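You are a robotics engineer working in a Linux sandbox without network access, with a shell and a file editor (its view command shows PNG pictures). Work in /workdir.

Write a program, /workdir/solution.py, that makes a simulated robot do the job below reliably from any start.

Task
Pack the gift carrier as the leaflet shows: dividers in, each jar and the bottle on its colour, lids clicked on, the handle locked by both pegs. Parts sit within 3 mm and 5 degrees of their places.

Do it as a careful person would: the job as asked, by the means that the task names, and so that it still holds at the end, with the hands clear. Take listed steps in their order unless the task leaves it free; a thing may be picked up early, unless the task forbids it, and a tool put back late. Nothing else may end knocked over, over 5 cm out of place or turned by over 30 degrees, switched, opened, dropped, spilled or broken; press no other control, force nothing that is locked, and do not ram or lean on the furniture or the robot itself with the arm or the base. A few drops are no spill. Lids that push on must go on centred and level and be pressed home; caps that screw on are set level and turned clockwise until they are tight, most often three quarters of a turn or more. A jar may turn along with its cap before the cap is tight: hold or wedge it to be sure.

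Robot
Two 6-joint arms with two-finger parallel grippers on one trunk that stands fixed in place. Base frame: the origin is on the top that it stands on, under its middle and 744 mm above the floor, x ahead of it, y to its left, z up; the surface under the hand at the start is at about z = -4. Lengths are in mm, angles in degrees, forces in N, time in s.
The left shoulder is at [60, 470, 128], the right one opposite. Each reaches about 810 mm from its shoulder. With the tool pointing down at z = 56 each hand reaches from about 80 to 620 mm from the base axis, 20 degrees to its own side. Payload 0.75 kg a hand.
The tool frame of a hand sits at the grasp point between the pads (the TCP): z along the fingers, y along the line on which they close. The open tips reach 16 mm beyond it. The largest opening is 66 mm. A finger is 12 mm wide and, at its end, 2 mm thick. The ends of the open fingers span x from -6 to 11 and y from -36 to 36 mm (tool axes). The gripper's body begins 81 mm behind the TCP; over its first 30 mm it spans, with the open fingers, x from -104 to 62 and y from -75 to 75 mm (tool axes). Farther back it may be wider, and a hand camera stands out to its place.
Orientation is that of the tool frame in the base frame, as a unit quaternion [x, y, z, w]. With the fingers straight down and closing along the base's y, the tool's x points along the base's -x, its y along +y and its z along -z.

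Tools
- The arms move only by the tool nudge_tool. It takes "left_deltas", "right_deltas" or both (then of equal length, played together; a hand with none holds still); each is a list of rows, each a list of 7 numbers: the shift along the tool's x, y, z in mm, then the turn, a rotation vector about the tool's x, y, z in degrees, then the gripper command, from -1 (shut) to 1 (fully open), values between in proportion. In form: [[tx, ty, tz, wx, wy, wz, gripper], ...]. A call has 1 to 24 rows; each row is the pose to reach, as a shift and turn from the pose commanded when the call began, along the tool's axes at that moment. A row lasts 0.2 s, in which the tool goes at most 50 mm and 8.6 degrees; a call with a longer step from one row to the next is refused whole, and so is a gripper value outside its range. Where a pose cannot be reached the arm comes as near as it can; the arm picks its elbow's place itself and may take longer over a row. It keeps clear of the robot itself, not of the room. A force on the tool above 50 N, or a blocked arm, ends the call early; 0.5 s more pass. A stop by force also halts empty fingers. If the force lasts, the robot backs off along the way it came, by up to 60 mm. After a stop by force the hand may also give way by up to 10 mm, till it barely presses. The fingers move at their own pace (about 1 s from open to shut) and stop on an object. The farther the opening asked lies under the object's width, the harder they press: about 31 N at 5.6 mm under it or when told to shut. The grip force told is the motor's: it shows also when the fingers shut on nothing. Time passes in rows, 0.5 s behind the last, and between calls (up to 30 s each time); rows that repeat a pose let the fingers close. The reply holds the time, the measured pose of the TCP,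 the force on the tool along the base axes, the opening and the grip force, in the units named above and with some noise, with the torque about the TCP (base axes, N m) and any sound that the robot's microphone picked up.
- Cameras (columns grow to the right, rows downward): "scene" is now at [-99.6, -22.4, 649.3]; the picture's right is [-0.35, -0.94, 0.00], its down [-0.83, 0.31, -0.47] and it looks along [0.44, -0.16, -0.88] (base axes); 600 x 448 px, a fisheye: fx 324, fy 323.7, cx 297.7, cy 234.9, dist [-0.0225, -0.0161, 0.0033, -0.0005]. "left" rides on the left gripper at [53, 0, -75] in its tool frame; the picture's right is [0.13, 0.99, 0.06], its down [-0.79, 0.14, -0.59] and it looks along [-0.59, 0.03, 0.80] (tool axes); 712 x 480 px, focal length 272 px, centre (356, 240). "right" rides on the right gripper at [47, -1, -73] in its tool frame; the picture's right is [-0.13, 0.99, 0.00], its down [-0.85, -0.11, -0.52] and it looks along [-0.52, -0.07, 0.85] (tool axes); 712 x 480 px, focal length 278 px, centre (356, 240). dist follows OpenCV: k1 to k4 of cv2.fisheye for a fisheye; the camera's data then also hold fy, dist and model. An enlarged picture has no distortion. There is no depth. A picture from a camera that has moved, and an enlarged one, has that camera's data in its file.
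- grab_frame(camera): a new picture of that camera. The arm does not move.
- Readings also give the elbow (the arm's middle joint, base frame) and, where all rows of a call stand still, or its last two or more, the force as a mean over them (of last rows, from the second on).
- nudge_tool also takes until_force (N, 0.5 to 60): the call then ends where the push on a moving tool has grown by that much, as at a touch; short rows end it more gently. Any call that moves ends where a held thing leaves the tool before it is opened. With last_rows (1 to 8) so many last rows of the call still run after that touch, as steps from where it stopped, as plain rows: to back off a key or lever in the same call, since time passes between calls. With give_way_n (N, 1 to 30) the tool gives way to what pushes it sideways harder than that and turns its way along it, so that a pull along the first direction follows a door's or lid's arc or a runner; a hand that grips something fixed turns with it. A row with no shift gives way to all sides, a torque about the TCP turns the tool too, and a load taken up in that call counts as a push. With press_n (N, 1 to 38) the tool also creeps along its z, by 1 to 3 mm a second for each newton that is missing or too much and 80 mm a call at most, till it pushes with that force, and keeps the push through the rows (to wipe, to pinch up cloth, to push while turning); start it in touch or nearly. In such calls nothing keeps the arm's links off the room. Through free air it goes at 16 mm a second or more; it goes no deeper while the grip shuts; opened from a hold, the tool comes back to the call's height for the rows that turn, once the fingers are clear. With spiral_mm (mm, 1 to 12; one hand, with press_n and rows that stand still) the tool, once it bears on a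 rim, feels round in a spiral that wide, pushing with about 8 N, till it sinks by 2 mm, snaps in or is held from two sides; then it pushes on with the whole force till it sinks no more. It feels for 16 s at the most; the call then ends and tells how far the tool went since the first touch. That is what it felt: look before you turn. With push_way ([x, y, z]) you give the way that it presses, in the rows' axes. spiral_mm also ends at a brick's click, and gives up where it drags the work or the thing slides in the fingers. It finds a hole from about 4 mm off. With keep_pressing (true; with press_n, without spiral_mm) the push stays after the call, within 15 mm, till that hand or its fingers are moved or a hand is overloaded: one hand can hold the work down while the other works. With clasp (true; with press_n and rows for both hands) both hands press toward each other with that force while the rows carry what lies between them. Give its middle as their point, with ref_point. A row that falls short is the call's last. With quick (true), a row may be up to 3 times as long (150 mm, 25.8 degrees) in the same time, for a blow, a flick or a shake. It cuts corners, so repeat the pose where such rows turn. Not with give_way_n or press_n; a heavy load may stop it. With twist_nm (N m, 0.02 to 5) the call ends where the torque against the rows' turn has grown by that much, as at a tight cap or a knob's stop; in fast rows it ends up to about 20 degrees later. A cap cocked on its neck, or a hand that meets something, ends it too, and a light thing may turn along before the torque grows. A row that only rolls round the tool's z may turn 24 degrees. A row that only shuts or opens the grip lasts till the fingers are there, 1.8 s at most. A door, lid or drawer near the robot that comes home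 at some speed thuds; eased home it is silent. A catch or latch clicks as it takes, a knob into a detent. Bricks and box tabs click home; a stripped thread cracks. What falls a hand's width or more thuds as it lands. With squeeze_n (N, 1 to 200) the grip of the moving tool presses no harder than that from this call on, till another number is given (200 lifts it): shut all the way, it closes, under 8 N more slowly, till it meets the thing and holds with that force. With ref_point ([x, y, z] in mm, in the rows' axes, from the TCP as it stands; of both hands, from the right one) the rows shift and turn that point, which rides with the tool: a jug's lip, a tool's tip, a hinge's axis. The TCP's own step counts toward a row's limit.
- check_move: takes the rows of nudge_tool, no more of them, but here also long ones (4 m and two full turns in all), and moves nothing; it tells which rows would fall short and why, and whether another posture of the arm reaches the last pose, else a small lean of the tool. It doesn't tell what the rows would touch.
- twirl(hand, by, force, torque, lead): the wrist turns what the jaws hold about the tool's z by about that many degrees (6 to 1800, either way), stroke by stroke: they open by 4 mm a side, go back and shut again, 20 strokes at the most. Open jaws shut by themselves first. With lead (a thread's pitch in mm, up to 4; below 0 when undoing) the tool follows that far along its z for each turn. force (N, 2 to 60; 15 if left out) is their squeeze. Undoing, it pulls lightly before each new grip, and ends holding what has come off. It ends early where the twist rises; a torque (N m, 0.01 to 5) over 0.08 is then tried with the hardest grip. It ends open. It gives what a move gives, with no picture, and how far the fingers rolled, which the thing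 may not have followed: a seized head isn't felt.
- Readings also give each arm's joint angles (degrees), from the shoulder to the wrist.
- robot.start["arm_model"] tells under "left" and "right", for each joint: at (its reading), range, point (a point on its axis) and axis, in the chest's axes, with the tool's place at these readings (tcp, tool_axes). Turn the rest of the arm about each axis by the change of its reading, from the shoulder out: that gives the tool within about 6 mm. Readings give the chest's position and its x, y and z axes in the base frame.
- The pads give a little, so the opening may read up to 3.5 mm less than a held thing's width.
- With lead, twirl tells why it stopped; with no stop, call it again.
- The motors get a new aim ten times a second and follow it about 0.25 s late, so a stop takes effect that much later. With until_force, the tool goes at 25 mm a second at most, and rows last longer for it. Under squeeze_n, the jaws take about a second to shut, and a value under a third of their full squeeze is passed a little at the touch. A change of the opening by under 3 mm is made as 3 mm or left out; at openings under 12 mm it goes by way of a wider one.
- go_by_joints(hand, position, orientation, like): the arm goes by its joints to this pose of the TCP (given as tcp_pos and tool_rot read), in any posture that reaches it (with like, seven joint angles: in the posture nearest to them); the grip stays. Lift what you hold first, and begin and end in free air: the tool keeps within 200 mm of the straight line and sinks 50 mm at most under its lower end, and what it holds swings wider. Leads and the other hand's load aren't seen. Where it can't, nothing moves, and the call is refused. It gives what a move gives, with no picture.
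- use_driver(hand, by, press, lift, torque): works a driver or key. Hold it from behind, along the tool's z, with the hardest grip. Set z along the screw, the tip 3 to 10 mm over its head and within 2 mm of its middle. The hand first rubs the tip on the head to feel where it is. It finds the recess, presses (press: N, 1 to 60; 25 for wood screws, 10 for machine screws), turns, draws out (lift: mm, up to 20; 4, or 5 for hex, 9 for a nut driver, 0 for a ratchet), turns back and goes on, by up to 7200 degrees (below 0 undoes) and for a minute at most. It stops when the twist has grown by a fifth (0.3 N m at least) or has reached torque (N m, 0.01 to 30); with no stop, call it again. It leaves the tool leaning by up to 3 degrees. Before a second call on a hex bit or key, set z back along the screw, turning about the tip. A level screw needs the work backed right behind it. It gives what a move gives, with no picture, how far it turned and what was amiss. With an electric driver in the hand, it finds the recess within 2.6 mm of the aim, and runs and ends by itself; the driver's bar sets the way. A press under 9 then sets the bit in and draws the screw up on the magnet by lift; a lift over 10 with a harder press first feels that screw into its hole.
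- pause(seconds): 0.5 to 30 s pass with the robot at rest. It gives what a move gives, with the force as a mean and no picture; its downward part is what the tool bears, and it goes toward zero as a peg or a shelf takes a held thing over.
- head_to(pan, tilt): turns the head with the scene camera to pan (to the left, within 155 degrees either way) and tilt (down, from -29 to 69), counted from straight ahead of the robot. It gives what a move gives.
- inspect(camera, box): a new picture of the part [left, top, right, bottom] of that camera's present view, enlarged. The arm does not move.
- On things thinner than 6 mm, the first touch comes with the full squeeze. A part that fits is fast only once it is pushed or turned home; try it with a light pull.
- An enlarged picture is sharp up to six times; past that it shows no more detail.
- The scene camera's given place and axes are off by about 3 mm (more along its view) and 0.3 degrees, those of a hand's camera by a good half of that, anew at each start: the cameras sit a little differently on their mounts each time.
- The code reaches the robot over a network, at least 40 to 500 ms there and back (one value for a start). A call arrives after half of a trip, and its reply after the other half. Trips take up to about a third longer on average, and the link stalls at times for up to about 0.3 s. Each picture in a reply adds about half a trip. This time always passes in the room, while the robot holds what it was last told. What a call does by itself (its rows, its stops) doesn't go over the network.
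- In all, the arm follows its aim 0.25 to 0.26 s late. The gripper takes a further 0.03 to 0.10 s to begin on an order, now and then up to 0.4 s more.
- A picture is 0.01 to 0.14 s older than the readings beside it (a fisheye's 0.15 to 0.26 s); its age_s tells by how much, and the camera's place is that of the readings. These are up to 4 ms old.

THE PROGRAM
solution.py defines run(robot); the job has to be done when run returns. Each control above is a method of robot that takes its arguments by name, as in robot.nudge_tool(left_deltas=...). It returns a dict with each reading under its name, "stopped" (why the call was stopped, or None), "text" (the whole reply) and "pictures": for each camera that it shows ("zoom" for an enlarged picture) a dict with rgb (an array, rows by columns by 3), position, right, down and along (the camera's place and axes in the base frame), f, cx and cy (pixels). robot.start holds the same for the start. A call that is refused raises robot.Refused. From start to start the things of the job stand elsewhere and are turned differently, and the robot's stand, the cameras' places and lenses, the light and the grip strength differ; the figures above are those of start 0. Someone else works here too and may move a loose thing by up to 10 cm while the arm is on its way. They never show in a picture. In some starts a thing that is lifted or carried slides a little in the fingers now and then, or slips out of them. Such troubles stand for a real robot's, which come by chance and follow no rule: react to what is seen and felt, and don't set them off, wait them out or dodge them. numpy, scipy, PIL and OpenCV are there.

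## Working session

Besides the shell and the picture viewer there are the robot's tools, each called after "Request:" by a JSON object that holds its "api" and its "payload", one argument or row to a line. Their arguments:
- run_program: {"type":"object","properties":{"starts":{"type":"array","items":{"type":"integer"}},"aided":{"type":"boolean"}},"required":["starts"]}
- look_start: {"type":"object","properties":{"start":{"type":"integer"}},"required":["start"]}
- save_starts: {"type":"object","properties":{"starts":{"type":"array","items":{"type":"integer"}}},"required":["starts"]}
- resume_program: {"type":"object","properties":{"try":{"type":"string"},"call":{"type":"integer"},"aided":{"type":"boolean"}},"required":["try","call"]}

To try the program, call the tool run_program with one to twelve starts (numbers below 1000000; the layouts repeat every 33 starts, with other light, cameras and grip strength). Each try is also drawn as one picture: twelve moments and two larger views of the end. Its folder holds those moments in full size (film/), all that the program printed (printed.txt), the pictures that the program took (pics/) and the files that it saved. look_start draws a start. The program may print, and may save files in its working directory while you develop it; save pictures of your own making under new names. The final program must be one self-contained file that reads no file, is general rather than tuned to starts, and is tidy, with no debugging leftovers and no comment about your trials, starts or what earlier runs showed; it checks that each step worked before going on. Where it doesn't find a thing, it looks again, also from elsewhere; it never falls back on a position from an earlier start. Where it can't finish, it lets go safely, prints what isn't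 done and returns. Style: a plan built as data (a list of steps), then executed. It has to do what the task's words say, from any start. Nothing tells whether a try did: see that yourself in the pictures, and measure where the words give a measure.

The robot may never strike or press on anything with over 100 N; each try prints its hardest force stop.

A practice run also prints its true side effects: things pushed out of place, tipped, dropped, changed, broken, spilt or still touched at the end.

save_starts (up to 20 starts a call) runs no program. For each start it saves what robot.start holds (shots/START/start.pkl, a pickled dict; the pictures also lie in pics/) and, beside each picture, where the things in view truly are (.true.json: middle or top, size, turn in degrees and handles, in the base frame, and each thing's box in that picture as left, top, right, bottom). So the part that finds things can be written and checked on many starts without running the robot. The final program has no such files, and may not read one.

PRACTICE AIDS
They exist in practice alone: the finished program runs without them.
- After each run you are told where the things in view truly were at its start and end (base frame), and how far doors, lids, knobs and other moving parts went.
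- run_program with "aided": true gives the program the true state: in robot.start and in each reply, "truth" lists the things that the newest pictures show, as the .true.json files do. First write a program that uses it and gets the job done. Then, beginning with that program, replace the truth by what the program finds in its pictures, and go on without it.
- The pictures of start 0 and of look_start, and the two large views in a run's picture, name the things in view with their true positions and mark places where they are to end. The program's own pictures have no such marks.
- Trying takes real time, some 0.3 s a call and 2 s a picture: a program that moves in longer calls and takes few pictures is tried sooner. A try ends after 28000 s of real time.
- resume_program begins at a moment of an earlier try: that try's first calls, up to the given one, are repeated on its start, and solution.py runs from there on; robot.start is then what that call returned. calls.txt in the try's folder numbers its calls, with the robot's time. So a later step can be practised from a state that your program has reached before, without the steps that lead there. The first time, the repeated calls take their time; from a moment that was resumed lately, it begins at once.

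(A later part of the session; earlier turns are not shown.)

```bash
cd /workdir && ./py pics.py 031_start43 290 291 292 341 342 && grep -n '"jar"\|"bottle"\|"lid"\|LID_SEAT\|^PAD\|closed jar' src/b_shapes.py src/d_kin.py src/a_geom.py; ./py tru.py 031_start43 coriander 278 345
```

```text
src/b_shapes.py:131:RIM, FLOOR, SOCKET_END, PEG_HOLE, LID_SEAT = 44.0, 10.0, 119.0, 28.6, 51.5
src/b_shapes.py:302:          "rack": rack_shape(), "jar": jar_shape(), "bottle": bottle_shape(), "lid": lid_shape(),
src/b_shapes.py:303:          "closed jar": with_lid(jar_shape(), LID_SEAT), "handle": handle_shape(), "peg": peg_shape(),
src/d_kin.py:77:PAD = np.array([3.0, 0.0, 12.0])
278 (406 -355 21 y-35 t0 z-10..51)
288 (404 -356 31 y-36 t0 z0..61)
289 (243 -17 56 y-10 t1 z25..86)
290 (243 -17 55 y-10 t1 z25..86)
293 (246 -15 40 y-10 t1 z9..71)
294 (247 -16 32 y-10 t1 z1..62)
298 (247 -15 31 y-11 t2 z0..62)
299 (245 -17 34 y-10 t2 z2..65)
301 (245 -17 34 y-11 t2 z2..65)
303 (246 -14 31 y-11 t0 z0..61)
304 (246 -16 34 y-11 t0 z4..65)
308 (247 -15 30 y-11 t0 z0..61)
309 (246 -16 34 y-11 t1 z4..65)
313 (248 -13 31 y-11 t0 z0..61)
314 (246 -17 35 y-11 t1 z4..66)
315 (246 -16 36 y-11 t1 z5..66)
318 (250 -15 31 y-11 t1 z0..61)
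319 (251 -12 30 y-12 t0 z0..61)
320 (246 -16 36 y-12 t1 z5..67)
324 (247 -13 31 y-12 t1 z0..61)
325 (248 -11 30 y-12 t0 z0..61)
326 (247 -16 38 y-12 t1 z7..69)
331 (247 -16 44 y-12 t1 z13..74)
332 (306 -352 287 y40 t35 z245..329)
333 (307 -352 285 y39 t35 z243..327)
334 (308 -352 284 y39 t35 z242..326)
340 (212 -174 21 y6 t0 z-10..51)
343 (215 -168 21 y6 t0 z-10..51)
345 (307 -355 285 y41 t32 z243..326)
```

```bash
cd /workdir && cat src/c_fit.py && sed -n 215,306p src/b_shapes.py
```

```text
# ---------------------------------------------------------------- fitting shapes to pictures

class Frame:
    """A pose relative to a parent frame, or to the world."""

    def __init__(self, T, parent=None):
        self.T, self.parent = T, parent

    @property
    def W(self):
        return self.T if self.parent is None else self.parent.W @ self.T

    def chain(self):
        return [self] + (self.parent.chain() if self.parent else [])

    def attach(self, parent):
        W = self.W
        self.T, self.parent = (inv(parent.W) @ W if parent else W), parent


class Thing(Frame):
    """A shape at a pose. One that has fallen need not rest flat on the table."""

    def __init__(self, kind, shape, T, parent=None):
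        super().__init__(T, parent)
        self.kind, self.shape = kind, shape
        self.hue, self.seat, self.fallen, self.doubts = 0.0, None, False, 0


def camera_pose(picture):
    return rigid(pose(np.transpose([picture["right"], picture["down"], picture["along"]]), picture["position"]))


class View:
    """A picture without distortion, the frame of its camera, and a mask of what the robot hides."""

    def __init__(self, picture, frame):
        self.rgb = np.ascontiguousarray(picture["rgb"])
        self.soft = cv2.GaussianBlur(self.rgb.astype(np.float32), (0, 0), 0.7)
        self.f, self.centre = picture["f"], np.array([picture["cx"], picture["cy"]]) - 0.5
        self.size = np.array(self.rgb.shape[1::-1])
        self.frame = frame
        self.mask = np.zeros(self.rgb.shape[:2], np.uint8)

    def project(self, points):
        c = apply(inv(self.frame.W), points)
        return self.centre + self.f * c[..., :2] / np.maximum(c[..., 2:], 1e-3)

    def cover(self, blocks, margin):
        """Mask what these convex blocks hide, and a margin of pixels round it."""
        for block in blocks:
            ahead = block[apply(inv(self.frame.W), block)[:, 2] > 3]
            if len(ahead) > 2:
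                hull = cv2.convexHull(np.clip(self.project(ahead), -2e4, 2e4).astype(np.int32))
                cv2.fillConvexPoly(self.mask, hull, 1)
        self.mask = cv2.dilate(self.mask, cv2.getStructuringElement(cv2.MORPH_ELLIPSE, (2 * margin + 1,) * 2))

    def shows(self, uv, border=3):
        inside = ((uv > border) & (uv < self.size - 1 - border)).all(-1)
        u, v = np.moveaxis(np.clip(uv + 0.5, 0, self.size - 1).astype(int), -1, 0)
        return inside & (self.mask[v, u] == 0)

    def sample(self, uv):
        uv = np.asarray(uv, np.float32)
        grid = uv.reshape(len(uv), -1, 2)
        values = cv2.remap(self.soft, grid, None, cv2.INTER_LINEAR, borderMode=cv2.BORDER_REPLICATE)
        return values.reshape(*uv.shape[:-1], 3)


def visible_edges(view, thing, others):
    """World points, tangents and polarities of the edges of a thing that a view shows."""
    eye, W = view.frame.W[:3, 3], thing.W
    local_eye = apply(inv(W), eye)
    points, tangents, polarity = thing.shape.edges(local_eye)
    world, tangents = apply(W, points), tangents @ W[:3, :3].T
    across = norm(np.cross(tangents, unit(world - eye)), axis=1) > 0.25
    keep = np.flatnonzero(view.shows(view.project(world)) & across)
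    keep = keep[~thing.shape.hides(local_eye, points[keep], -0.25)]
    for other in others:
        if other is not thing and len(keep):
            back = inv(other.W)
            grow = -0.25 if thing.chain()[-1] is other.chain()[-1] else 1.0
            keep = keep[~other.shape.hides(apply(back, eye), apply(back, world[keep]), grow)]
    return world[keep], tangents[keep], polarity[keep]


def in_sight(view, points, things):
    """Which of the points a view shows, with these things in the way."""
    seen = view.shows(view.project(points))
    for thing in things:
        back = inv(thing.W)
        seen &= ~thing.shape.hides(apply(back, view.frame.W[:3, 3]), apply(back, points), -0.25)
    return seen


def colour_at(views, thing, points, others=()):
    """The usual colour, as logarithms, at those points of a thing that are in sight."""
    world = apply(thing.W, points)
    colours = np.vstack([view.sample(view.project(world))[in_sight(view, world, {thing, *others})] for view in views])
    return np.log(np.median(colours, axis=0) + 12) if len(colours) > 2 else None


class Probes:
    """Short search lines across the edges that things should have in a view."""

    def __init__(self, view, things, others, frames):
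        found = [visible_edges(view, thing, others) for thing in things]
        self.view = view
        self.owner = np.concatenate([np.full(len(f[0]), i) for i, f in enumerate(found)])
        points, tangents, self.polarity = (np.concatenate(part) for part in zip(*found))
        self.uv = view.project(points)
        self.along = unit(view.project(points + 0.1 * tangents) - self.uv)
        self.normal = np.stack([self.along[:, 1], -self.along[:, 0]], 1)
        camera = view.frame.W
        c = apply(inv(camera), points)
        slope = np.column_stack([self.normal, -(self.normal * c[:, :2]).sum(1) / c[:, 2]])
        slope = (slope * (view.f / c[:, 2:])) @ camera[:3, :3].T
        self.per_mm = norm(slope, axis=1)
        self.J = np.zeros((len(points), 6 * len(frames)))
        for k, frame in enumerate(frames):
            sign = np.array([frame in thing.chain() for thing in things], float) - (frame in view.frame.chain())
            W = frame.W
            turn = np.cross(points - W[:3, 3], slope) * RAD
            self.J[:, 6 * k:6 * k + 6] = sign[self.owner, None] * np.hstack([slope @ W[:3, :3], turn @ W[:3, :3]])

    def scan(self, reach):
        """Strength (0 to 1) and exact offset of the edges on each line, within reach pixels."""
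        steps = np.arange(-reach - 2, reach + 3)
        if not len(self.uv):
            return np.zeros((2, 0, 2 * reach + 1))
        line = self.uv[:, None] + steps[:, None] * self.normal[:, None]
        colour = sum(self.view.sample(line + t * self.along[:, None]) for t in (-1.5, 0, 1.5)) / 3
        change = colour[:, 2:] - colour[:, :-2]
        level = (colour[:, 2:] + colour[:, :-2]) / 2 + 20
        size = norm(change, axis=2)
        relative = change / level
        light = relative.mean(2)
        contrast = np.sqrt(light ** 2 + 4 * relative.var(2))[:, 1:-1]
        before, here, after = size[:, :-2], size[:, 1:-1], size[:, 2:]
        peak = (here > before) & (here >= after) & self.view.shows(line[:, 2:-2], 2)
        offset = steps[2:-2] + np.clip(0.5 * (after - before) / (2 * here - before - after + 1e-6), -0.5, 0.5)
        strength = peak * contrast ** 2 / (contrast ** 2 + 0.12 ** 2)
        strength *= np.where(light[:, 1:-1] * self.polarity[:, None] < 0, 0.3, 1.0)
        return strength, offset


def search(J, strength, prior, rng):
    """The change of pose, out of the prior's range, that brings most probes onto edges."""
    reach = strength.shape[1] // 2
    rows = np.arange(len(J))[:, None]
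    root = np.linalg.cholesky(prior)
    A = J @ root
    gain, axes = np.linalg.eigh(A.T @ A / len(A))
    gain = np.sqrt(np.maximum(gain, 1e-9))
    blur = max(1.0, gain.max() / 3)
    pool, width = np.zeros((len(prior), 1)), 1.3 * np.ones_like(gain)
    while True:
        kernel = -0.5 * (np.arange(-int(3 * blur), int(3 * blur) + 1) / blur) ** 2
        soft = np.exp(ndimage.grey_dilation(np.log(strength + 1e-4), structure=kernel[None]))
        soft[:, [0, -1]] = 0
        parents = pool[:, rng.integers(pool.shape[1], size=700)]
        pool = np.hstack([pool, parents + axes @ (width[:, None] * rng.normal(size=parents.shape))])
        at = np.clip(A @ pool + reach + 0.5, 0, 2 * reach).astype(int)
        score = soft[rows, at].mean(0) - 0.003 * (pool ** 2).sum(0)
        pool = pool[:, np.argsort(-score)[:20]]
        if blur <= 0.9:
            return root @ pool[:, 0]
        width = np.minimum(0.9 * blur / gain, 0.8)
        blur = max(0.9, 0.6 * blur)


def fit(views, things, priors, others=(), coarse=True):
    """Move the frames in priors (frame: covariance along its own axes) till the things' edges
    lie on the edges in the views. Gives the new covariances, and for each thing the share of
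    its probes that found an edge and their number."""
    frames, rng = list(priors), np.random.default_rng(0)
    start = [frame.T.copy() for frame in frames]
    prior = block_diag(*priors.values())
    pull = inv(prior)
    others = list(dict.fromkeys([*things, *others]))

    def move(x):
        for k, frame in enumerate(frames):
            frame.T = frame.T @ twist(x[6 * k:6 * k + 6])

    for stage in ["search"] * coarse + [(2.0, 1.4, 1.0), (1.0, 0.8, 0.7, 0.7)]:
        probes = [Probes(view, things, others, frames) for view in views]
        J = np.vstack([p.J for p in probes])
        if len(J) < 6:
            return dict(priors), {thing: (0.0, 0) for thing in things}
        if stage == "search":
            reach = int(np.clip(3 * np.sqrt(np.percentile(((J @ prior) * J).sum(1), 90)) + 3, 6, 70))
            strength = np.vstack([p.scan(reach)[0] for p in probes])
            some = rng.permutation(len(J))[:400]
            move(search(J[some], strength[some], prior, rng))
            continue
        strength, offset = (np.vstack(part) for part in zip(*(p.scan(7) for p in probes)))
        slack = np.hypot(1.0, 0.2 * np.concatenate([p.per_mm for p in probes]))
        gone = np.concatenate([between(T, frame.T) for T, frame in zip(start, frames)])
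        x = np.zeros(len(prior))
        for sigma in stage:
            for _ in range(2):
                miss = (offset - (J @ x)[:, None]) / (sigma * slack[:, None])
                like = strength * np.exp(-0.5 * miss ** 2)
                total = like.sum(1) + 1e-9
                trust = total / (total + 0.12)
                weight = trust / slack ** 2
                H = J.T @ (J * weight[:, None]) + pull
                x = np.linalg.solve(H, J.T @ (weight * (like * offset).sum(1) / total) - pull @ gone)
        move(x)
    owner = np.concatenate([p.owner for p in probes])
    counts = np.bincount(owner, minlength=len(things))
    telling = np.sqrt(((J @ inv(J.T @ J + pull)) * J).sum(1)) + 1e-6
    shares = np.bincount(owner, telling * trust, len(things)) / (np.bincount(owner, telling, len(things)) + 1e-12)
    after = inv(H)
    return ({frame: after[6 * k:6 * k + 6, 6 * k:6 * k + 6] for k, frame in enumerate(frames)},
            {thing: (shares[i], counts[i]) for i, thing in enumerate(things)})


    s.glass = np.array([(22, 0, 48), (18.5, 0, 62)])
    s.paint = band(22.5, (20, 25, 36, 39, 42))
    return s


def bottle_shape():
    s = Shape()
    for radius, z, n in ((22, 1.1, 16), (22.4, 17.2, 48), (22.4, 43.6, 48), (21.6, 57.4, 24),
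                         (11.85, 77.1, 28), (11.85, 93.3, 28)):
        s.circle(radius, z, n=n)
    s.drum(22.4, 17.2, 43.6)
    s.drum(11.85, 77.1, 93.3)
    for radius, z0, z1 in ((22, 0.5, 18), (21.6, 40, 57.4), (16, 56, 68), (8, 67, 79)):
        s.drum(radius, z0, z1, flanks=False)
    s.paint = band(22.5, (20, 25, 36, 39, 42))
    return s


def with_lid(s, height):
    for radius, z, n in ((21.2, 15.5, 48), (22.3, 13.3, 24), (22.3, 0.1, 32)):
        s.circle(radius, height + z, n=n)
    s.drum(22.3, height + 0.1, height + 13.3)
    s.drum(21.2, height + 0.1, height + 15.5, flanks=False)
    return s


def lid_shape():
    s = with_lid(Shape(), 0)
    s.paint = np.vstack([band(8, (0, 15.5)), band(17, (0, 15.5))])
    return s


def handle_shape():
    s = Shape(8)
    s.prism(mirrored([(111.5, 112.6), (111.5, 125.4)]), 11.4)
    s.box(-111.5, 111.5, -11.4, 11.4, 112.6, 125.4)
    for k in (-1, 1):
        s.prism([(106 * k, 112), (106 * k, 0), (111.9 * k, 0), (111.9 * k, 112)], 11.9)
        s.box(106 * k, 111.9 * k, -11.9, 11.9, 0, 113.5)
        for x in (106, 111.9):
            s.hole(x * k, 20.5, 4.2)
    s.paint = patch(range(-100, 110, 20), (-11.4, 11.4), [120])
    return s


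def peg_shape():
    s = Shape(2.5)
    s.prism([(-19.5, 0.4), (-2.5, 0.4), (-2.5, 15.6), (-19.5, 15.6)], 7.6)
    for a, b in SQUARE:
        s.line((-2.5, 3.55 * a, 8 + 3.55 * b), (15.6, 3.55 * a, 8 + 3.55 * b))
        s.line((15.6, 3.55 * a, 8 + 3.55 * b), (18.9, 1.9 * a, 8 + 1.9 * b))
    s.hole(18.9, 8, 1.9)
    s.box(-19.5, -2.5, -7.6, 7.6, 0.4, 15.6)
    s.box(-3, 15.6, -3.55, 3.55, 4.45, 11.55)
    s.box(15, 18.9, -1.9, 1.9, 6.1, 9.9)
    s.paint = patch((-15, -11, -7), (-4, 0, 4), (0.4, 15.6))
    return s


def leaflet_shape():
    """A tent card; only the foot of its face is looked for."""
    s = Shape(6)
    s.line((120 * CARD_SLOPE, 210, 120), (0, 210, 0), 1, 4)
    s.line((0, 210, 0), (0, -210, 0), 1)
    s.line((0, -210, 0), (120 * CARD_SLOPE, -210, 120), 1, 4)
    for z in range(0, 260, 20):
        s.box(z * CARD_SLOPE + 1, 300 - z * CARD_SLOPE, -210, 210, z, z + 20)
    s.paint = patch([4], range(-200, 210, 20), [21])
    return s


def stand_shape():
    """The parts of the robot that stay where they are: the arms' feet and the camera's mast."""
    s = Shape()
    for k in (-1, 1):
        for x, y in ((90, 40), (66, 66), (40, 90)):
            s.box(60 - x, 60 + x, 470 * k - y, 470 * k + y, -10, 20)
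        s.box(10, 110, 420 * k, 520 * k, -10, 430)
        s.box(-135, 125, 415 * k, 525 * k, -10, 90)
        s.box(20, 100, 402 * k, 538 * k, -10, 90)
    s.drum(56, -10, 25, flanks=False)
    for z in range(0, 500, 50):
        s.box(-60 - 0.4 * z, 38 - 0.3 * z, -36, 36, z, z + 50)
    return s


SHAPES = {"carrier": carrier_shape(), "long divider": long_divider_shape(), "short divider": short_divider_shape(),
          "rack": rack_shape(), "jar": jar_shape(), "bottle": bottle_shape(), "lid": lid_shape(),
          "closed jar": with_lid(jar_shape(), LID_SEAT), "handle": handle_shape(), "peg": peg_shape(),
          "leaflet": leaflet_shape(), "stand": stand_shape()}
```

View /workdir/tmp/m.png

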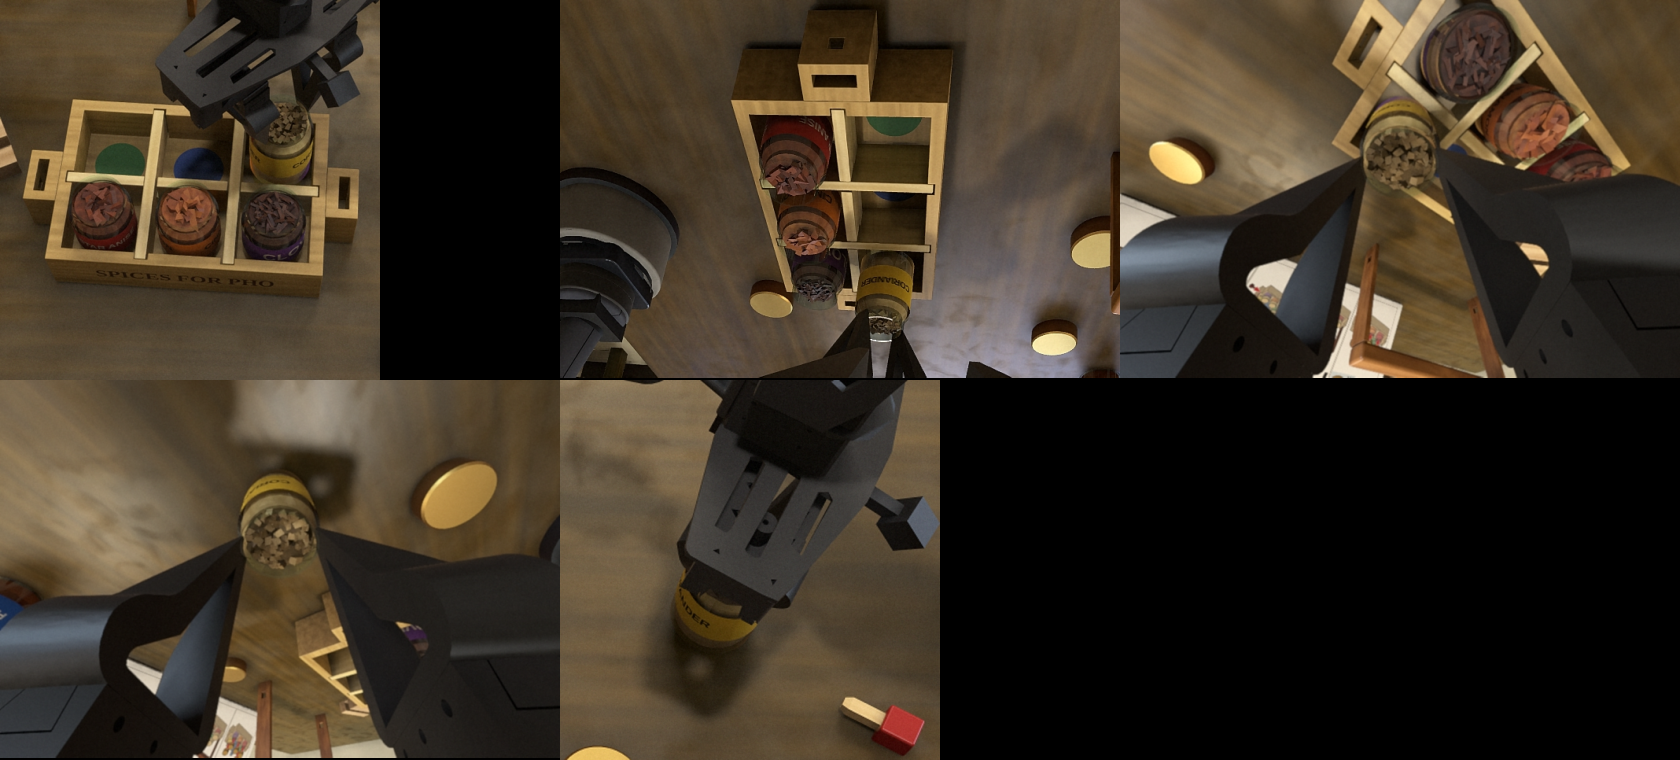

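```bash
cd /workdir && sed -n 1,131p src/b_shapes.py; sed -n 200,218p src/b_shapes.py; sed -n 75,120p src/d_kin.py; cat rp.py
```

```text
# ---------------------------------------------------------------- shapes of the parts

SQUARE = ((-1, -1), (1, -1), (1, 1), (-1, 1))


class Shape:
    """Edges to look for, and boxes and drums that hide what is behind them.

    A loop that runs anticlockwise has polarity +1 if it is brighter inside."""

    def __init__(self, step=4.0):
        self.step = step
        self.points, self.tangents = np.zeros((0, 3)), np.zeros((0, 3))
        self.polarity = np.zeros(0)
        self.boxes = np.zeros((0, 2, 3))
        self.drums = np.zeros((0, 3))
        self.flanks = np.zeros((0, 3))
        self.glass = np.zeros((0, 3))
        self.paint = np.zeros((0, 3))

    def add(self, points, tangents, polarity):
        self.points = np.vstack([self.points, points])
        self.tangents = np.vstack([self.tangents, np.broadcast_to(tangents, points.shape)])
        self.polarity = np.append(self.polarity, np.full(len(points), polarity))

    def line(self, a, b, polarity=0, step=None):
        a, b = np.array(a, float), np.array(b, float)
        n = max(2, round(norm(b - a) / (step or self.step)))
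        t = (np.arange(n) + 1) / (n + 1)
        self.add(a + t[:, None] * (b - a), unit(b - a), polarity)

    def loop(self, corners, polarity=0, step=None):
        for a, b in zip(corners, [*corners[1:], corners[0]]):
            self.line(a, b, polarity, step)

    def rectangle(self, x0, x1, y0, y1, z, polarity=0, step=None):
        self.loop([(x0, y0, z), (x1, y0, z), (x1, y1, z), (x0, y1, z)], polarity, step)

    def circle(self, radius, z, polarity=0, centre=(0, 0), n=32):
        a = (np.arange(n) + 0.5) * 2 * np.pi / n
        out = np.stack([np.cos(a), np.sin(a), 0 * a], 1)
        self.add(radius * out + [*centre, z], np.cross(EZ, out), polarity)

    def prism(self, outline, half):
        """The edges of an outline in x and z that is drawn out along y."""
        for y in (-half, half):
            self.loop([(x, y, z) for x, z in outline])
        for x, z in outline:
            self.line((x, -half, z), (x, half, z), step=2)

    def hole(self, x, z, half, polarity=0):
        self.loop([(x, half * a, z + half * b) for a, b in SQUARE], polarity, 2.5)

    def box(self, x0, x1, y0, y1, z0, z1):
        corners = np.sort([[x0, y0, z0], [x1, y1, z1]], axis=0)
        self.boxes = np.concatenate([self.boxes, corners[None]])

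    def drum(self, radius, z0, z1, flanks=True):
        self.drums = np.vstack([self.drums, [radius, z0, z1]])
        if flanks:
            self.flanks = np.vstack([self.flanks, [radius, z0, z1]])

    def scaled(self, k):
        other = Shape()
        other.tangents, other.polarity = self.tangents, self.polarity
        for name in ("points", "boxes", "drums", "flanks", "glass", "paint"):
            setattr(other, name, getattr(self, name) * k)
        return other

    def edges(self, eye):
        """Points, tangents and polarities, with the drums' outlines as seen from eye."""
        points, tangents, polarity = [self.points], [self.tangents], [self.polarity]
        far, bearing = np.hypot(eye[0], eye[1]), np.arctan2(eye[1], eye[0])
        for radius, z0, z1 in self.flanks:
            if far > 1.15 * radius:
                z = np.linspace(z0, z1, max(4, int((z1 - z0) / 4)) + 2)[1:-1]
                for side in (-1, 1):
                    a = bearing + side * np.arccos(radius / far)
                    points.append(np.stack([0 * z + radius * np.cos(a), 0 * z + radius * np.sin(a), z], 1))
                    tangents.append(np.tile(EZ, (len(z), 1)))
                    polarity.append(0 * z)
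        return np.vstack(points), np.vstack(tangents), np.concatenate(polarity)

    def hides(self, eye, points, grow):
        """Which of the points lie behind this shape, made larger by grow."""
        d = points - eye + 1e-9
        hidden = np.zeros(len(points), bool)
        if len(self.boxes):
            a = (self.boxes[:, 0] - grow - eye)[:, :, None] / d.T
            b = (self.boxes[:, 1] + grow - eye)[:, :, None] / d.T
            enter, leave = np.minimum(a, b).max(1), np.maximum(a, b).min(1)
            hidden |= ((enter < leave) & (enter < 1) & (leave > 0)).any(0)
        for radius, z0, z1 in self.drums:
            a, b = (z0 - grow - eye[2]) / d[:, 2], (z1 + grow - eye[2]) / d[:, 2]
            dd = (d[:, :2] ** 2).sum(1)
            mid = -(d[:, :2] @ eye[:2]) / dd
            half = np.sqrt(np.maximum(mid ** 2 - (eye[:2] @ eye[:2] - (radius + grow) ** 2) / dd, 0))
            enter = np.maximum(np.minimum(a, b), mid - half)
            leave = np.minimum(np.maximum(a, b), mid + half)
            hidden |= (enter < leave) & (enter < 1) & (leave > 0)
        return hidden

    def distance(self, points):
        """How far the points are from this shape; below zero inside it."""
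        nearest, at = np.full(len(points), np.inf), np.ascontiguousarray(points.T)
        gaps = [np.maximum(low - at, at - high) for low, high in self.boxes[..., None]]
        gaps += [np.array([norm(at[:2], axis=0) - r, np.maximum(z0 - at[2], at[2] - z1)])
                 for r, z0, z1 in (*self.drums, *self.glass)]
        for gap in gaps:
            nearest = np.minimum(nearest, norm(np.maximum(gap, 0), axis=0) + np.minimum(gap.max(0), 0))
        return nearest

    def blocks(self):
        """The corners of the convex pieces."""
        return [patch(*box.T) for box in self.boxes] + [band(r, zs) for r, *zs in (*self.drums, *self.glass)]

    def bounds(self):
        ends = np.vstack([*self.boxes, *([(-r, -r, z0), (r, r, z1)] for r, z0, z1 in (*self.drums, *self.glass))])
        return np.array([ends.min(0), ends.max(0)])

    def laid(self, R, height=0.0):
        """The pose in which it has this attitude, its middle over the origin and its lowest point at a height."""
        middle = R @ self.bounds().mean(0)
        return pose(R, (-middle[0], -middle[1], height - (np.vstack(self.blocks()) @ R[2]).min()))

    @functools.lru_cache(200)
    def corners(self):
        return np.array(list(itertools.product(*self.bounds().T)))


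RIM, FLOOR, SOCKET_END, PEG_HOLE, LID_SEAT = 44.0, 10.0, 119.0, 28.6, 51.5
    for y0, y1 in ((-57.2, -45), (-35, -5), (5, 35), (45, 57.2)):
        s.rectangle(-30, 30, y0, y1, 17.5)
        s.box(-30, 30, y0, y1, 0, 17.5)
    s.rectangle(-30, 30, -57.2, 57.2, 0, step=12)
    s.paint = patch((-20, 0, 20), (-51, -20, 20, 51), [17.5])
    return s


def jar_shape():
    s = Shape()
    for radius, z, n in ((22, 1.1, 16), (22.4, 17.2, 48), (22.4, 43.9, 48), (20.6, 46.9, 20), (18.6, 61.5, 20)):
        s.circle(radius, z, n=n)
    s.drum(22.4, 17.2, 43.9)
    for radius, z0, z1 in ((22, 0.5, 18), (20.6, 41, 46.9), (16, 44, 56)):
        s.drum(radius, z0, z1, flanks=False)
    s.glass = np.array([(22, 0, 48), (18.5, 0, 62)])
    s.paint = band(22.5, (20, 25, 36, 39, 42))
    return s


# The gripper along the tool's axes. A finger is given by sections: z, then its span in x and in y.
PAD = np.array([3.0, 0.0, 12.0])
FINGER = np.array([(16, -2.5, 8.5, 0, 2.5), (0, -8, 13, 0, 9), (-20, -15, 19, 1, 17.5),
                   (-40, -22, 30, 4, 30), (-52, -25, 32, 4, 35), (-66, -25, 32, 4, 35)])
BODY = np.array([((-22, -75, -101), (33, 75, -72)), ((20, -14, -98), (66, 14, -66)),
                 ((-116, -24, -140), (-38, 24, -92)), ((-40, -26, -225), (26, 26, -84))])
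OUTLINE = np.vstack([patch(*np.linspace(*box, 3).T) for box in BODY] + [patch([0], (-36, 36), (16, -40))])


def finger_sections(gap, levels):
    x0, x1, y0, y1 = (np.interp(-np.array(levels), -FINGER[:, 0], column) for column in FINGER.T[1:])
    ring = [(x, y + gap / 2, levels) for x in (x0, (x0 + x1) / 2, x1) for y in (y0, y1)]
    points = np.transpose(ring, (0, 2, 1)).reshape(-1, 3)
    return [points, points * (1, -1, 1)]


def hand_blocks(gap):
    """The corners of convex blocks that make up the gripper."""
    return finger_sections(gap, FINGER[:, 0]) + [patch(*box.T) for box in BODY]


def hand_shape():
    """Boxes round the gripper and the space between its fingers."""
    s = Shape()
    for block in [np.vstack(finger_sections(46, FINGER[i:i + 2, 0])) for i in range(len(FINGER) - 1)] + [*BODY]:
        s.box(*np.transpose([block.min(0), block.max(0)]).ravel())
    return s


def retreat(T):
    """The way up from a pose of the tool on which the open fingers slide off what is between them."""
    _, y, z = T[:3, :3].T
    return unit(EZ - y[2] * y - abs(y[2]) * z)


@functools.lru_cache(200)
def hand_points(gap):
    """Points on the gripper; those on its body lie a little outside it."""
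    points = finger_sections(gap, np.array([16, 10, 3, -5, -14, -25, -38, -52, -66.0]))
    for low, high in BODY[:3] + [[-3], [3]]:
        xs, ys = (np.linspace(a, b, int((b - a) / 18) + 2) for a, b in zip(low[:2], high[:2]))
        points += [patch(xs, ys, [high[2]]), patch(xs[[0, -1]], ys[::2], [low[2]])]
    return np.vstack(points + [patch((-45, 0, 45), (-35, 0, 35), (-135, -170, -205, -240))])


from dev import *
from build import records
exec(compile(open('/workdir/hooks.py').read(),'hooks.py','exec'),sys.modules['dev'].__dict__)
from dev import *
import dev
S=dev._S;S.save=False;S.out='/dev/null'
class Diverged(Exception): pass
class Replay:
    Refused=RuntimeError
    def __init__(s,run):
        s.run=run;s.R={n:(name,k,r) for n,name,k,r in records(f'runs/{run}/replies.pkl')}
        f=f"shots/{run.split('start')[1]}/start.pkl"
        s.start=s.R[0][2] if 0 in s.R else pickle.load(open(f,'rb')) if os.path.exists(f) else None
        s.snaps=list(records(f'runs/{run}/snaps.pkl')) if os.path.exists(f'runs/{run}/snaps.pkl') else []
        ns=[n for n in s.R if n and s.R[n][2]['pictures']];fs=sorted((f for f in glob.glob(f'runs/{run}/pics/*.png') if '/000_' not in f),key=lambda f:int(f.split('/')[-1].split('_')[0]))
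        if len(ns)!=len(fs): print('pics',len(ns),len(fs))
        s.files=dict(zip(ns[::-1],fs[::-1]))
        s.rob=dev._Rob(s)
    def reply(s,n):
        name,k,r=s.R[n];r=dict(r);r['pictures']={c:dict(p,n=n,rgb=cv2.imread(s.files[n])[:,:,::-1].copy()) for c,p in r['pictures'].items()};return r
    def pic(s,n): return list(s.reply(n)['pictures'].values())[0]
    def __getattr__(s,name):
        def call(**k):
            if S.n+1 not in s.R or s.R[S.n+1][0]!=name: raise Diverged(name)
            return s.reply(S.n+1)
        return call
    def state(s,n,name):
        d=[d for m,x,d in s.snaps if m==n and x==name][0];a,k,st=dev._load(d,s.rob);S.n=n;S.scene=a[0];S.state=st;return a
    def each(s,name):
        for m,x,d in s.snaps:
            if x==name: yield m,s.state(m,name)
VIEWS=[]
dev._patch(View,'__init__',None,lambda s,*a:(VIEWS.append(s),VIEWS.__delitem__(slice(0,-12))))
def crop(view,things,k=2,pad=25,others=None,gamma=.7):
    im=draw(view,things,S.scene.things if others is None else others,k)
    uv=view.project(apply(things[0].W,things[0].shape.points));a=np.clip(uv.min(0)-pad,0,view.size-40)*k;b=np.clip(uv.max(0)+pad,40,view.size)*k
    im=im[int(a[1]):int(b[1]),int(a[0]):int(b[0])];return np.ascontiguousarray((255*(im/255)**gamma).astype(np.uint8))
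def fitw(im,w=460,h=400):
    k=min(w/im.shape[1],h/im.shape[0]);return cv2.resize(im,None,fx=k,fy=k,interpolation=cv2.INTER_AREA if k<1 else cv2.INTER_CUBIC)
```

```bash
cd /workdir && for r in 39 41 38 45; do echo == $r; cut -c1-150 runs/031_start$r/printed.txt | uniq -c; grep '>recover\|FOUND\|RELEASE' runs/031_start$r/log.txt | cut -c1-110 | head -24; done
```

```text
== 39
      1 RELEASE long divider [168, 79, 58]
      1 long divider: released
      1 RELEASE jar [168, -252, 33]
      1 jar 2: released
      1 jar 5: the jar is not where it was seen
      1 RELEASE bottle [230, 3, 72]
      1 bottle: released
      1 RELEASE handle [365, 139, 86]
      1 handle: released
      2 handle: the handle is not where it was seen
      5 handle: the left hand finds no clear way
      1 The left hand is not parked: the left hand finds no clear way
      1 Not done: handle, peg 1, peg 2, last check
      1 calls 667 cpu 117
  57   129    RELEASE long divider [ 168.00   79.00   58.00] 11 16
  59   131  >recover
  75   138     FOUND long divider [ 180.00   52.00   29.00] lean 90
 221   341    RELEASE jar [ 168.00 -252.00   33.00] 1 26
 223   344  >recover
 239   350     FOUND jar [ 165.00 -248.00   23.00] lean 1
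 319   461  >recover
 367   527    RELEASE bottle [ 230.00    3.00   72.00] 23 27
 369   530  >recover
 385   537     FOUND bottle [ 195.00    8.00   55.00] lean 49
 606   849    RELEASE handle [ 365.00  139.00   86.00] 5 19
 608   851  >recover
 624   856     FOUND handle [ 297.00  168.00   30.00] lean 90
 642   892  >recover
 667   932  >recover
 667   932  >recover
 667   932  >recover
 667   932  >recover
 667   932  >recover
== 41
      1 RELEASE short divider [348, 110, 62]
      1 short divider 1: released
      1 RELEASE bottle [356, 15, 88]
      1 bottle: released
      7 bottle: no bottle for it is to be seen
      1 Not done: bottle, lid 1, lid 2, lid 3, lid 4, lid 5, check of the cells, handle, peg 1, peg 2, last check
      1 calls 622 cpu 108
  97   161    RELEASE short divider [ 348.00  110.00   62.00] 13 20
  99   163  >recover
 115   169     FOUND short divider [ 351.00  107.00   60.00] lean 0
 360   454    RELEASE bottle [ 356.00   15.00   88.00] 16 21
 362   456  >recover
 378   463     NOT FOUND bottle [ 359.00   39.00  133.00] lean 1
 399   510  >recover
 415   516     NOT FOUND bottle [ 359.00   39.00  133.00] lean 1
 436   563  >recover
 452   569     NOT FOUND bottle [ 359.00   39.00  133.00] lean 1
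 473   616  >recover
 489   622     NOT FOUND bottle [ 359.00   39.00  133.00] lean 1
 510   668  >recover
 526   674     NOT FOUND bottle [ 359.00   39.00  133.00] lean 1
 547   720  >recover
 563   726     NOT FOUND bottle [ 359.00   39.00  133.00] lean 1
 584   773  >recover
 600   779     NOT FOUND bottle [ 359.00   39.00  133.00] lean 1
== 38
      1 RELEASE handle [422, 286, 24]
      1 long divider: released
      1 RELEASE short divider [268, 274, 55]
      1 short divider 1: released
      1 jar 1: the jar is not where it was seen
      1 RELEASE jar [305, -73, 83]
      1 jar 3: released
      7 jar 3: no jar for it is to be seen
      1 Not done: jar 3, jar 4, jar 5, bottle, lid 1, lid 2, lid 3, lid 4, lid 5, check of the cells, handle, peg 1, peg 2, last check
      1 calls 570 cpu 140
  59   115    RELEASE handle [ 422.00  286.00   24.00] 4 12
  61   118  >recover
  73   122     FOUND handle [ 425.00  285.00   57.00] lean 0
 110   168    RELEASE short divider [ 268.00  274.00   55.00] 3 19
 112   170  >recover
 126   174     FOUND short divider [ 265.00  272.00   12.00] lean 5
 129   174     FOUND handle [ 425.00  285.00   57.00] lean 0
 198   254  >recover
 210   259     FOUND handle [ 425.00  285.00   57.00] lean 0
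 273   343    RELEASE jar [305.00 -73.00  83.00] 11 23
 275   346  >recover
 291   352     NOT FOUND jar [297.00 -27.00 118.00] lean 0
 296   352     FOUND handle [ 423.00  284.00   56.00] lean 0
 317   403  >recover
 333   408     NOT FOUND jar [297.00 -27.00 118.00] lean 0
 338   408     FOUND handle [ 423.00  284.00   56.00] lean 0
 359   460  >recover
 375   465     NOT FOUND jar [297.00 -27.00 118.00] lean 0
 380   465     FOUND handle [ 423.00  284.00   56.00] lean 0
 401   517  >recover
 417   522     NOT FOUND jar [297.00 -27.00 118.00] lean 0
 422   522     FOUND handle [ 423.00  284.00   56.00] lean 0
 443   574  >recover
 459   579     NOT FOUND jar [297.00 -27.00 118.00] lean 0
== 45
      1 RELEASE long divider [240, 75, 63]
      1 long divider: released
      1 RELEASE short divider [248, 30, 65]
      1 short divider 1: released
      1 RELEASE bottle [342, -57, 90]
      1 bottle: released
      1 RELEASE handle [434, 52, 64]
      1 handle: released
      1 RELEASE peg [238, 244, 47]
      1 peg 1: released
      8 peg 2: no hand can take the peg to its place
      1 Not done: peg 2, last check
      1 calls 903 cpu 109
  58   117    RELEASE long divider [ 240.00   75.00   63.00] 8 13
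  60   119  >recover
  76   126     FOUND long divider [ 262.00   69.00   51.00] lean 91
 134   216    RELEASE short divider [ 248.00   30.00   65.00] 10 14
 136   219  >recover
 152   226     FOUND short divider [ 258.00   14.00   51.00] lean 90
 383   517    RELEASE bottle [342.00 -57.00  90.00] 17 23
 385   520  >recover
 401   527     FOUND bottle [ 336.00   13.00   69.00] lean 51
 671   863    RELEASE handle [ 434.00   52.00   64.00] 9 18
 673   866  >recover
 689   872     FOUND handle [ 445.00   55.00   67.00] lean 0
 728   927    RELEASE peg [ 238.00  244.00   47.00] 6 27
 730   929  >recover
 746   934     FOUND peg [ 216.00  217.00   21.00] lean 90
 797  1001  >recover
 813  1008     FOUND peg [ 216.00  217.00   21.00] lean 89
 813  1008  >recover
 828  1015     FOUND peg [ 216.00  217.00   21.00] lean 89
 828  1015  >recover
 843  1021     FOUND peg [ 216.00  217.00   20.00] lean 89
 843  1021  >recover
 858  1028     FOUND peg [ 216.00  217.00   21.00] lean 89
 858  1028  >recover
```

```bash
cd /workdir && cat src/c_sweep.py t61.py t67.py t66.py
```

```text
# ---------------------------------------------------------------- sweeping the table for a shape

TABLE = np.array([[-140.0, -620.0], [720.0, 620.0]])
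WAYS = 12


def edges_in(rgb):
    """Strength and doubled angle of the edge at each pixel."""
    colour = cv2.GaussianBlur(np.log(rgb + 20), (0, 0), 0.7)
    colour = 2 * colour - colour.mean(2, keepdims=True)
    gx, gy = (cv2.Sobel(colour, -1, *order) / 4 for order in ((0, 1), (1, 0)))
    power = (gx ** 2 + gy ** 2).mean(2)
    return np.array([power / (power + 0.13 ** 2), np.arctan2(2 * (gx * gy).sum(2), (gx ** 2 - gy ** 2).sum(2))])


def by_direction(edges, reach):
    """For each direction: where an edge that runs that way, rather than across it, is within reach pixels."""
    strength, angle = edges
    near = cv2.getStructuringElement(cv2.MORPH_ELLIPSE, (2 * reach + 1,) * 2)
    maps = np.array([cv2.dilate(strength * np.maximum(-np.cos(angle - 2 * np.pi * k / WAYS), 0) ** 3, near)
                     for k in range(WAYS)])
    maps[:, [0, -1]] = maps[:, :, [0, -1]] = 0
    return maps - 0.6 * np.roll(maps, WAYS // 2, axis=0)


def direction(steps):
    return np.round(np.arctan2(steps[..., 1], steps[..., 0]) * WAYS / np.pi).astype(int) % WAYS


def distinct(ranked, count):
    """The first of these scores and poses, leaving out poses that are much like an earlier one."""
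    best = []
    for score, T in ranked:
        if all(norm(T[:3, 3] - B[:3, 3]) > 8 or norm(T[:3, :3] - B[:3, :3]) > 0.5 for _, B in best):
            best.append((score, T))
            if len(best) == count:
                break
    return best


class Chart:
    """The edges in pictures taken from one place, by their direction, as they fall on the table."""

    def __init__(self, views, level):
        self.views, self.level, self.eye = views, level, views[0].frame.W[:3, 3]
        x, y = np.meshgrid(*(np.arange(*span) for span in TABLE.T), indexing="ij")
        ground = np.stack([x, y, np.full(x.shape, level)], -1)
        edges = np.zeros((2, *x.shape), np.float32)
        for view in views:
            uv = view.project(ground)
            seen = cv2.erode(view.shows(uv).astype(np.uint8), np.ones((5, 5))) > 0
            edges[:, seen] = edges_in(view.sample(uv))[:, seen]
        self.maps = by_direction(edges, 2)

    def cast(self, points):
        """Where points appear on the chart, and how much they are enlarged there."""
        larger = (self.eye[2] - self.level) / np.maximum(self.eye[2] - points[:, 2:], 20)
        return self.eye[:2] + (points[:, :2] - self.eye[:2]) * larger - TABLE[0], larger

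    def erase(self, thing):
        """Take the edges of a known thing off the chart."""
        mask = np.zeros(self.maps.shape[1:], np.uint8)
        for block in thing.shape.blocks():
            at = self.cast(apply(thing.W, block))[0][:, ::-1].round().astype(np.int32)
            cv2.fillConvexPoly(mask, cv2.convexHull(at), 1)
        self.maps[:, cv2.dilate(mask, np.ones((7, 7))) > 0] = 0.25

    def sweep(self, shape, rests, count, cell=160, step=3):
        """The likeliest poses of a shape that lies on the table in one of the given ways."""
        found, moves = [], np.arange(-cell / 2, cell / 2, step)
        _, rows, columns = self.maps.shape
        busy = self.maps.max(0) > 0.5
        middles = [TABLE[0] + (i, j) + cell / 2
                   for i in range(0, rows - cell, cell) for j in range(60, columns - cell, cell)
                   if busy[i:i + cell + 30, j - 20:j + cell + 20].sum() > 300]
        for middle, rest in itertools.product(middles, rests):
            T = shift(*middle, self.level) @ rest
            eye = apply(inv(T), self.eye)
            points, tangents, _ = shape.edges(eye)
            some = np.linspace(0, len(points) - 1, 110).astype(int)
            some = some[~shape.hides(eye, points[some], -0.25)]
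            at, larger = self.cast(apply(T, points[some]))
            way = direction(self.cast(apply(T, points[some] + tangents[some]))[0] - at)
            i = np.clip(at[:, :1] + larger * moves + 0.5, 0, rows - 1).astype(int) + rows * way[:, None]
            j = np.clip(at[:, 1:] + larger * moves + 0.5, 0, columns - 1).astype(int)
            score = self.maps.take(columns * i[:, :, None] + j[:, None]).mean(0)
            for a, b in np.argwhere((score >= cv2.dilate(score, np.ones((7, 7)))) & (score > 0.38)):
                found.append((score[a, b], moves[[a, b]], T))
        found.sort(key=lambda entry: -entry[0])
        return distinct(((score, shift(*move) @ T) for score, move, T in found), count)


def turned(period, step, rest=np.eye(4)):
    return [pose(rz(a)) @ rest for a in np.arange(0, period, step)]


# ---------------------------------------------------------------- hunting for a shape in any attitude

def unexplained(view, things):
    """The edges in a view, at half its size, with those of known things weakened."""
    known = view.mask.copy()
    for thing in things:
        points, tangents, _ = visible_edges(view, thing, things)
        ends = np.stack([view.project(points + way * tangents) for way in (-4, 4)], 1)
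        cv2.polylines(known, list(ends.round().astype(np.int32)), False, 1, 7)
    edges = edges_in(view.soft[::2, ::2].transpose(1, 0, 2))
    edges[0] *= 1 - 0.7 * known[::2, ::2].T
    return edges


def support(view, maps, outline, poses):
    """For each pose: how well the edges in a view match an outline (points, tangents and outward directions)."""
    points, tangents, outward = outline.astype(np.float32)
    C = (inv(view.frame.W) @ poses).astype(np.float32)
    c, along = (np.tensordot(C[:, :3, :3], vectors, (2, 1)).transpose(0, 2, 1) for vectors in (points, tangents))
    c = c + C[:, None, :3, 3]
    flat = c[..., :2] / np.maximum(c[..., 2:], 1)
    u, v = (np.clip((view.f * flat[..., i] + view.centre[i] + 1) / 2, 0, maps.shape[i + 1] - 1).astype(int)
            for i in (0, 1))
    to_eye = -unit((C[:, :3, 3:] * C[:, :3, :3]).sum(1))
    facing = to_eye @ outward.T > -0.7 * np.sqrt(abs(1 - (to_eye @ tangents.T) ** 2))
    return (maps[direction(along[..., :2] - flat * along[..., 2:]), u, v] * facing).sum(1) / (facing.sum(1) + 1)


def twists(x):
    T = np.tile(np.eye(4), (len(x), 1, 1))
    T[:, :3, :3], T[:, :3, 3] = Rotation.from_rotvec(x[:, 3:] * RAD).as_matrix(), x[:, :3]
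    return T


def hunt(views, things, shape, poses, rng):
    """Breed, from many guesses, the poses in which a shape best explains what the known things do not."""
    edges = [unexplained(view, things) for view in views]
    some = np.linspace(0, len(shape.points) - 1, 60).astype(int)
    points, around = shape.points[some], patch(*[(-1.5, 0, 1.5)] * 3)
    outward = unit(np.transpose([shape.distance(points + step) for step in around]) @ around)
    outline, middle = np.array([points, shape.tangents[some], outward]), shift(*points.mean(0))
    stride = np.append(np.ones(3), 1 / RAD / np.sqrt(points.var(0).sum() - points.var(0)))
    poses = poses[:, None]
    for reach, keep in ((5, 1500), (4, 800), (4, 400), (3, 200), (2, 120), (2, 80), (1, 60), (1, 60)):
        scores = 0
        for view, each in zip(views, edges):
            maps = ndimage.gaussian_filter(by_direction(each, reach), (0, reach / 2, reach / 2))
            scores += np.concatenate([support(view, maps, outline, part)
                                      for part in np.array_split(poses.reshape(-1, 4, 4), len(poses) // 1000 + 30)])
        scores = scores.reshape(len(poses), -1) / len(views)
        best = np.argsort(-scores.max(1))[:keep]
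        scores, parents = scores.max(1)[best], poses[best, scores.argmax(1)[best]]
        changes = rng.normal(size=(40, 6)) * stride * np.linspace(0, reach, 40)[:, None]
        poses = parents[:, None] @ (middle @ twists(changes) @ inv(middle))
    return distinct(zip(scores, parents), 12)


from rp import *
import time
r=Replay(sys.argv[1])
_c=Scene.candidates
def cand(s,views,kind,shape,hits,fallen=False):
    out=[]
    for h in hits:
        c=_c(s,views,kind,shape,[h],fallen);m=SHAPES[kind].scaled(s.scale).bounds().mean(0)
        print('   %.2f'%h[0],apply(h[1],m).round(),'lean %.0f'%lean(h[1]),*[('%.2f'%a,apply(t.W,m).round(),round(lean(t.W)),s.clashes(t)) for a,t in c]);out+=c
    return out
Scene.candidates=cand
ims=[]
for n,(scene,thing) in r.each('find_fallen'):
    if len(sys.argv)>2 and str(n) not in sys.argv[2:]: continue
    print(n,thing.kind,thing.T[:3,3]);VIEWS.clear();t=time.time();scene.find_fallen(thing);print('time',time.time()-t)
    vs=[VIEWS[0]]+[v for a,b,v in zip(VIEWS,VIEWS[1:],VIEWS[2:]) if r.R[a.n][0]=='grab_frame' and r.R[b.n][0]=='inspect']
    ims+=[fitw(draw(v,[thing],scene.things),520,400) for v in (vs+vs)[:3]]
mont(ims,'tmp/m.png',3,1)
from rp import *
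r=Replay(sys.argv[1]);n=int(sys.argv[2]);scene,=r.state(n,'recover')
_c=Scene.candidates;ims=[]
def cand(s,views,kind,shape,hits,fallen=False,**k):
    out=[]
    for h in hits:
        c=_c(s,views,kind,shape,[h],fallen,**k);out+=c
        for a,t in c:
            print(kind,fallen,'score %.2f merit %.2f'%(h[0],a),t.W[:3,3],round(lean(t.W)),s.tint(views,t,t.shape.paint),s.refit(views,t))
            ims.extend(fitw(crop(v,[t],2,50),300,300) for v in views if v.shows(v.project(t.W[:3,3])))
    return out
Scene.candidates=cand
try: recover(scene)
except Diverged as e: print(e)
mont(ims[:10],'tmp/m.png',5,1)
from rp import *
import cProfile,pstats
r=Replay(sys.argv[1]);scene,step,plan,done=r.state(int(sys.argv[2]),'perform')
seat=Frame(step.seat, done[step.on] if step.on else scene.carrier)
def f():
    for t in choose(scene,step,plan,done): 
        c=plan_carry(scene,t,seat.W);print(dev._brief(c) if c.arm else c)
cProfile.run('f()','tmp/prof');pstats.Stats('tmp/prof').sort_stats('cumtime').print_stats(14)
```

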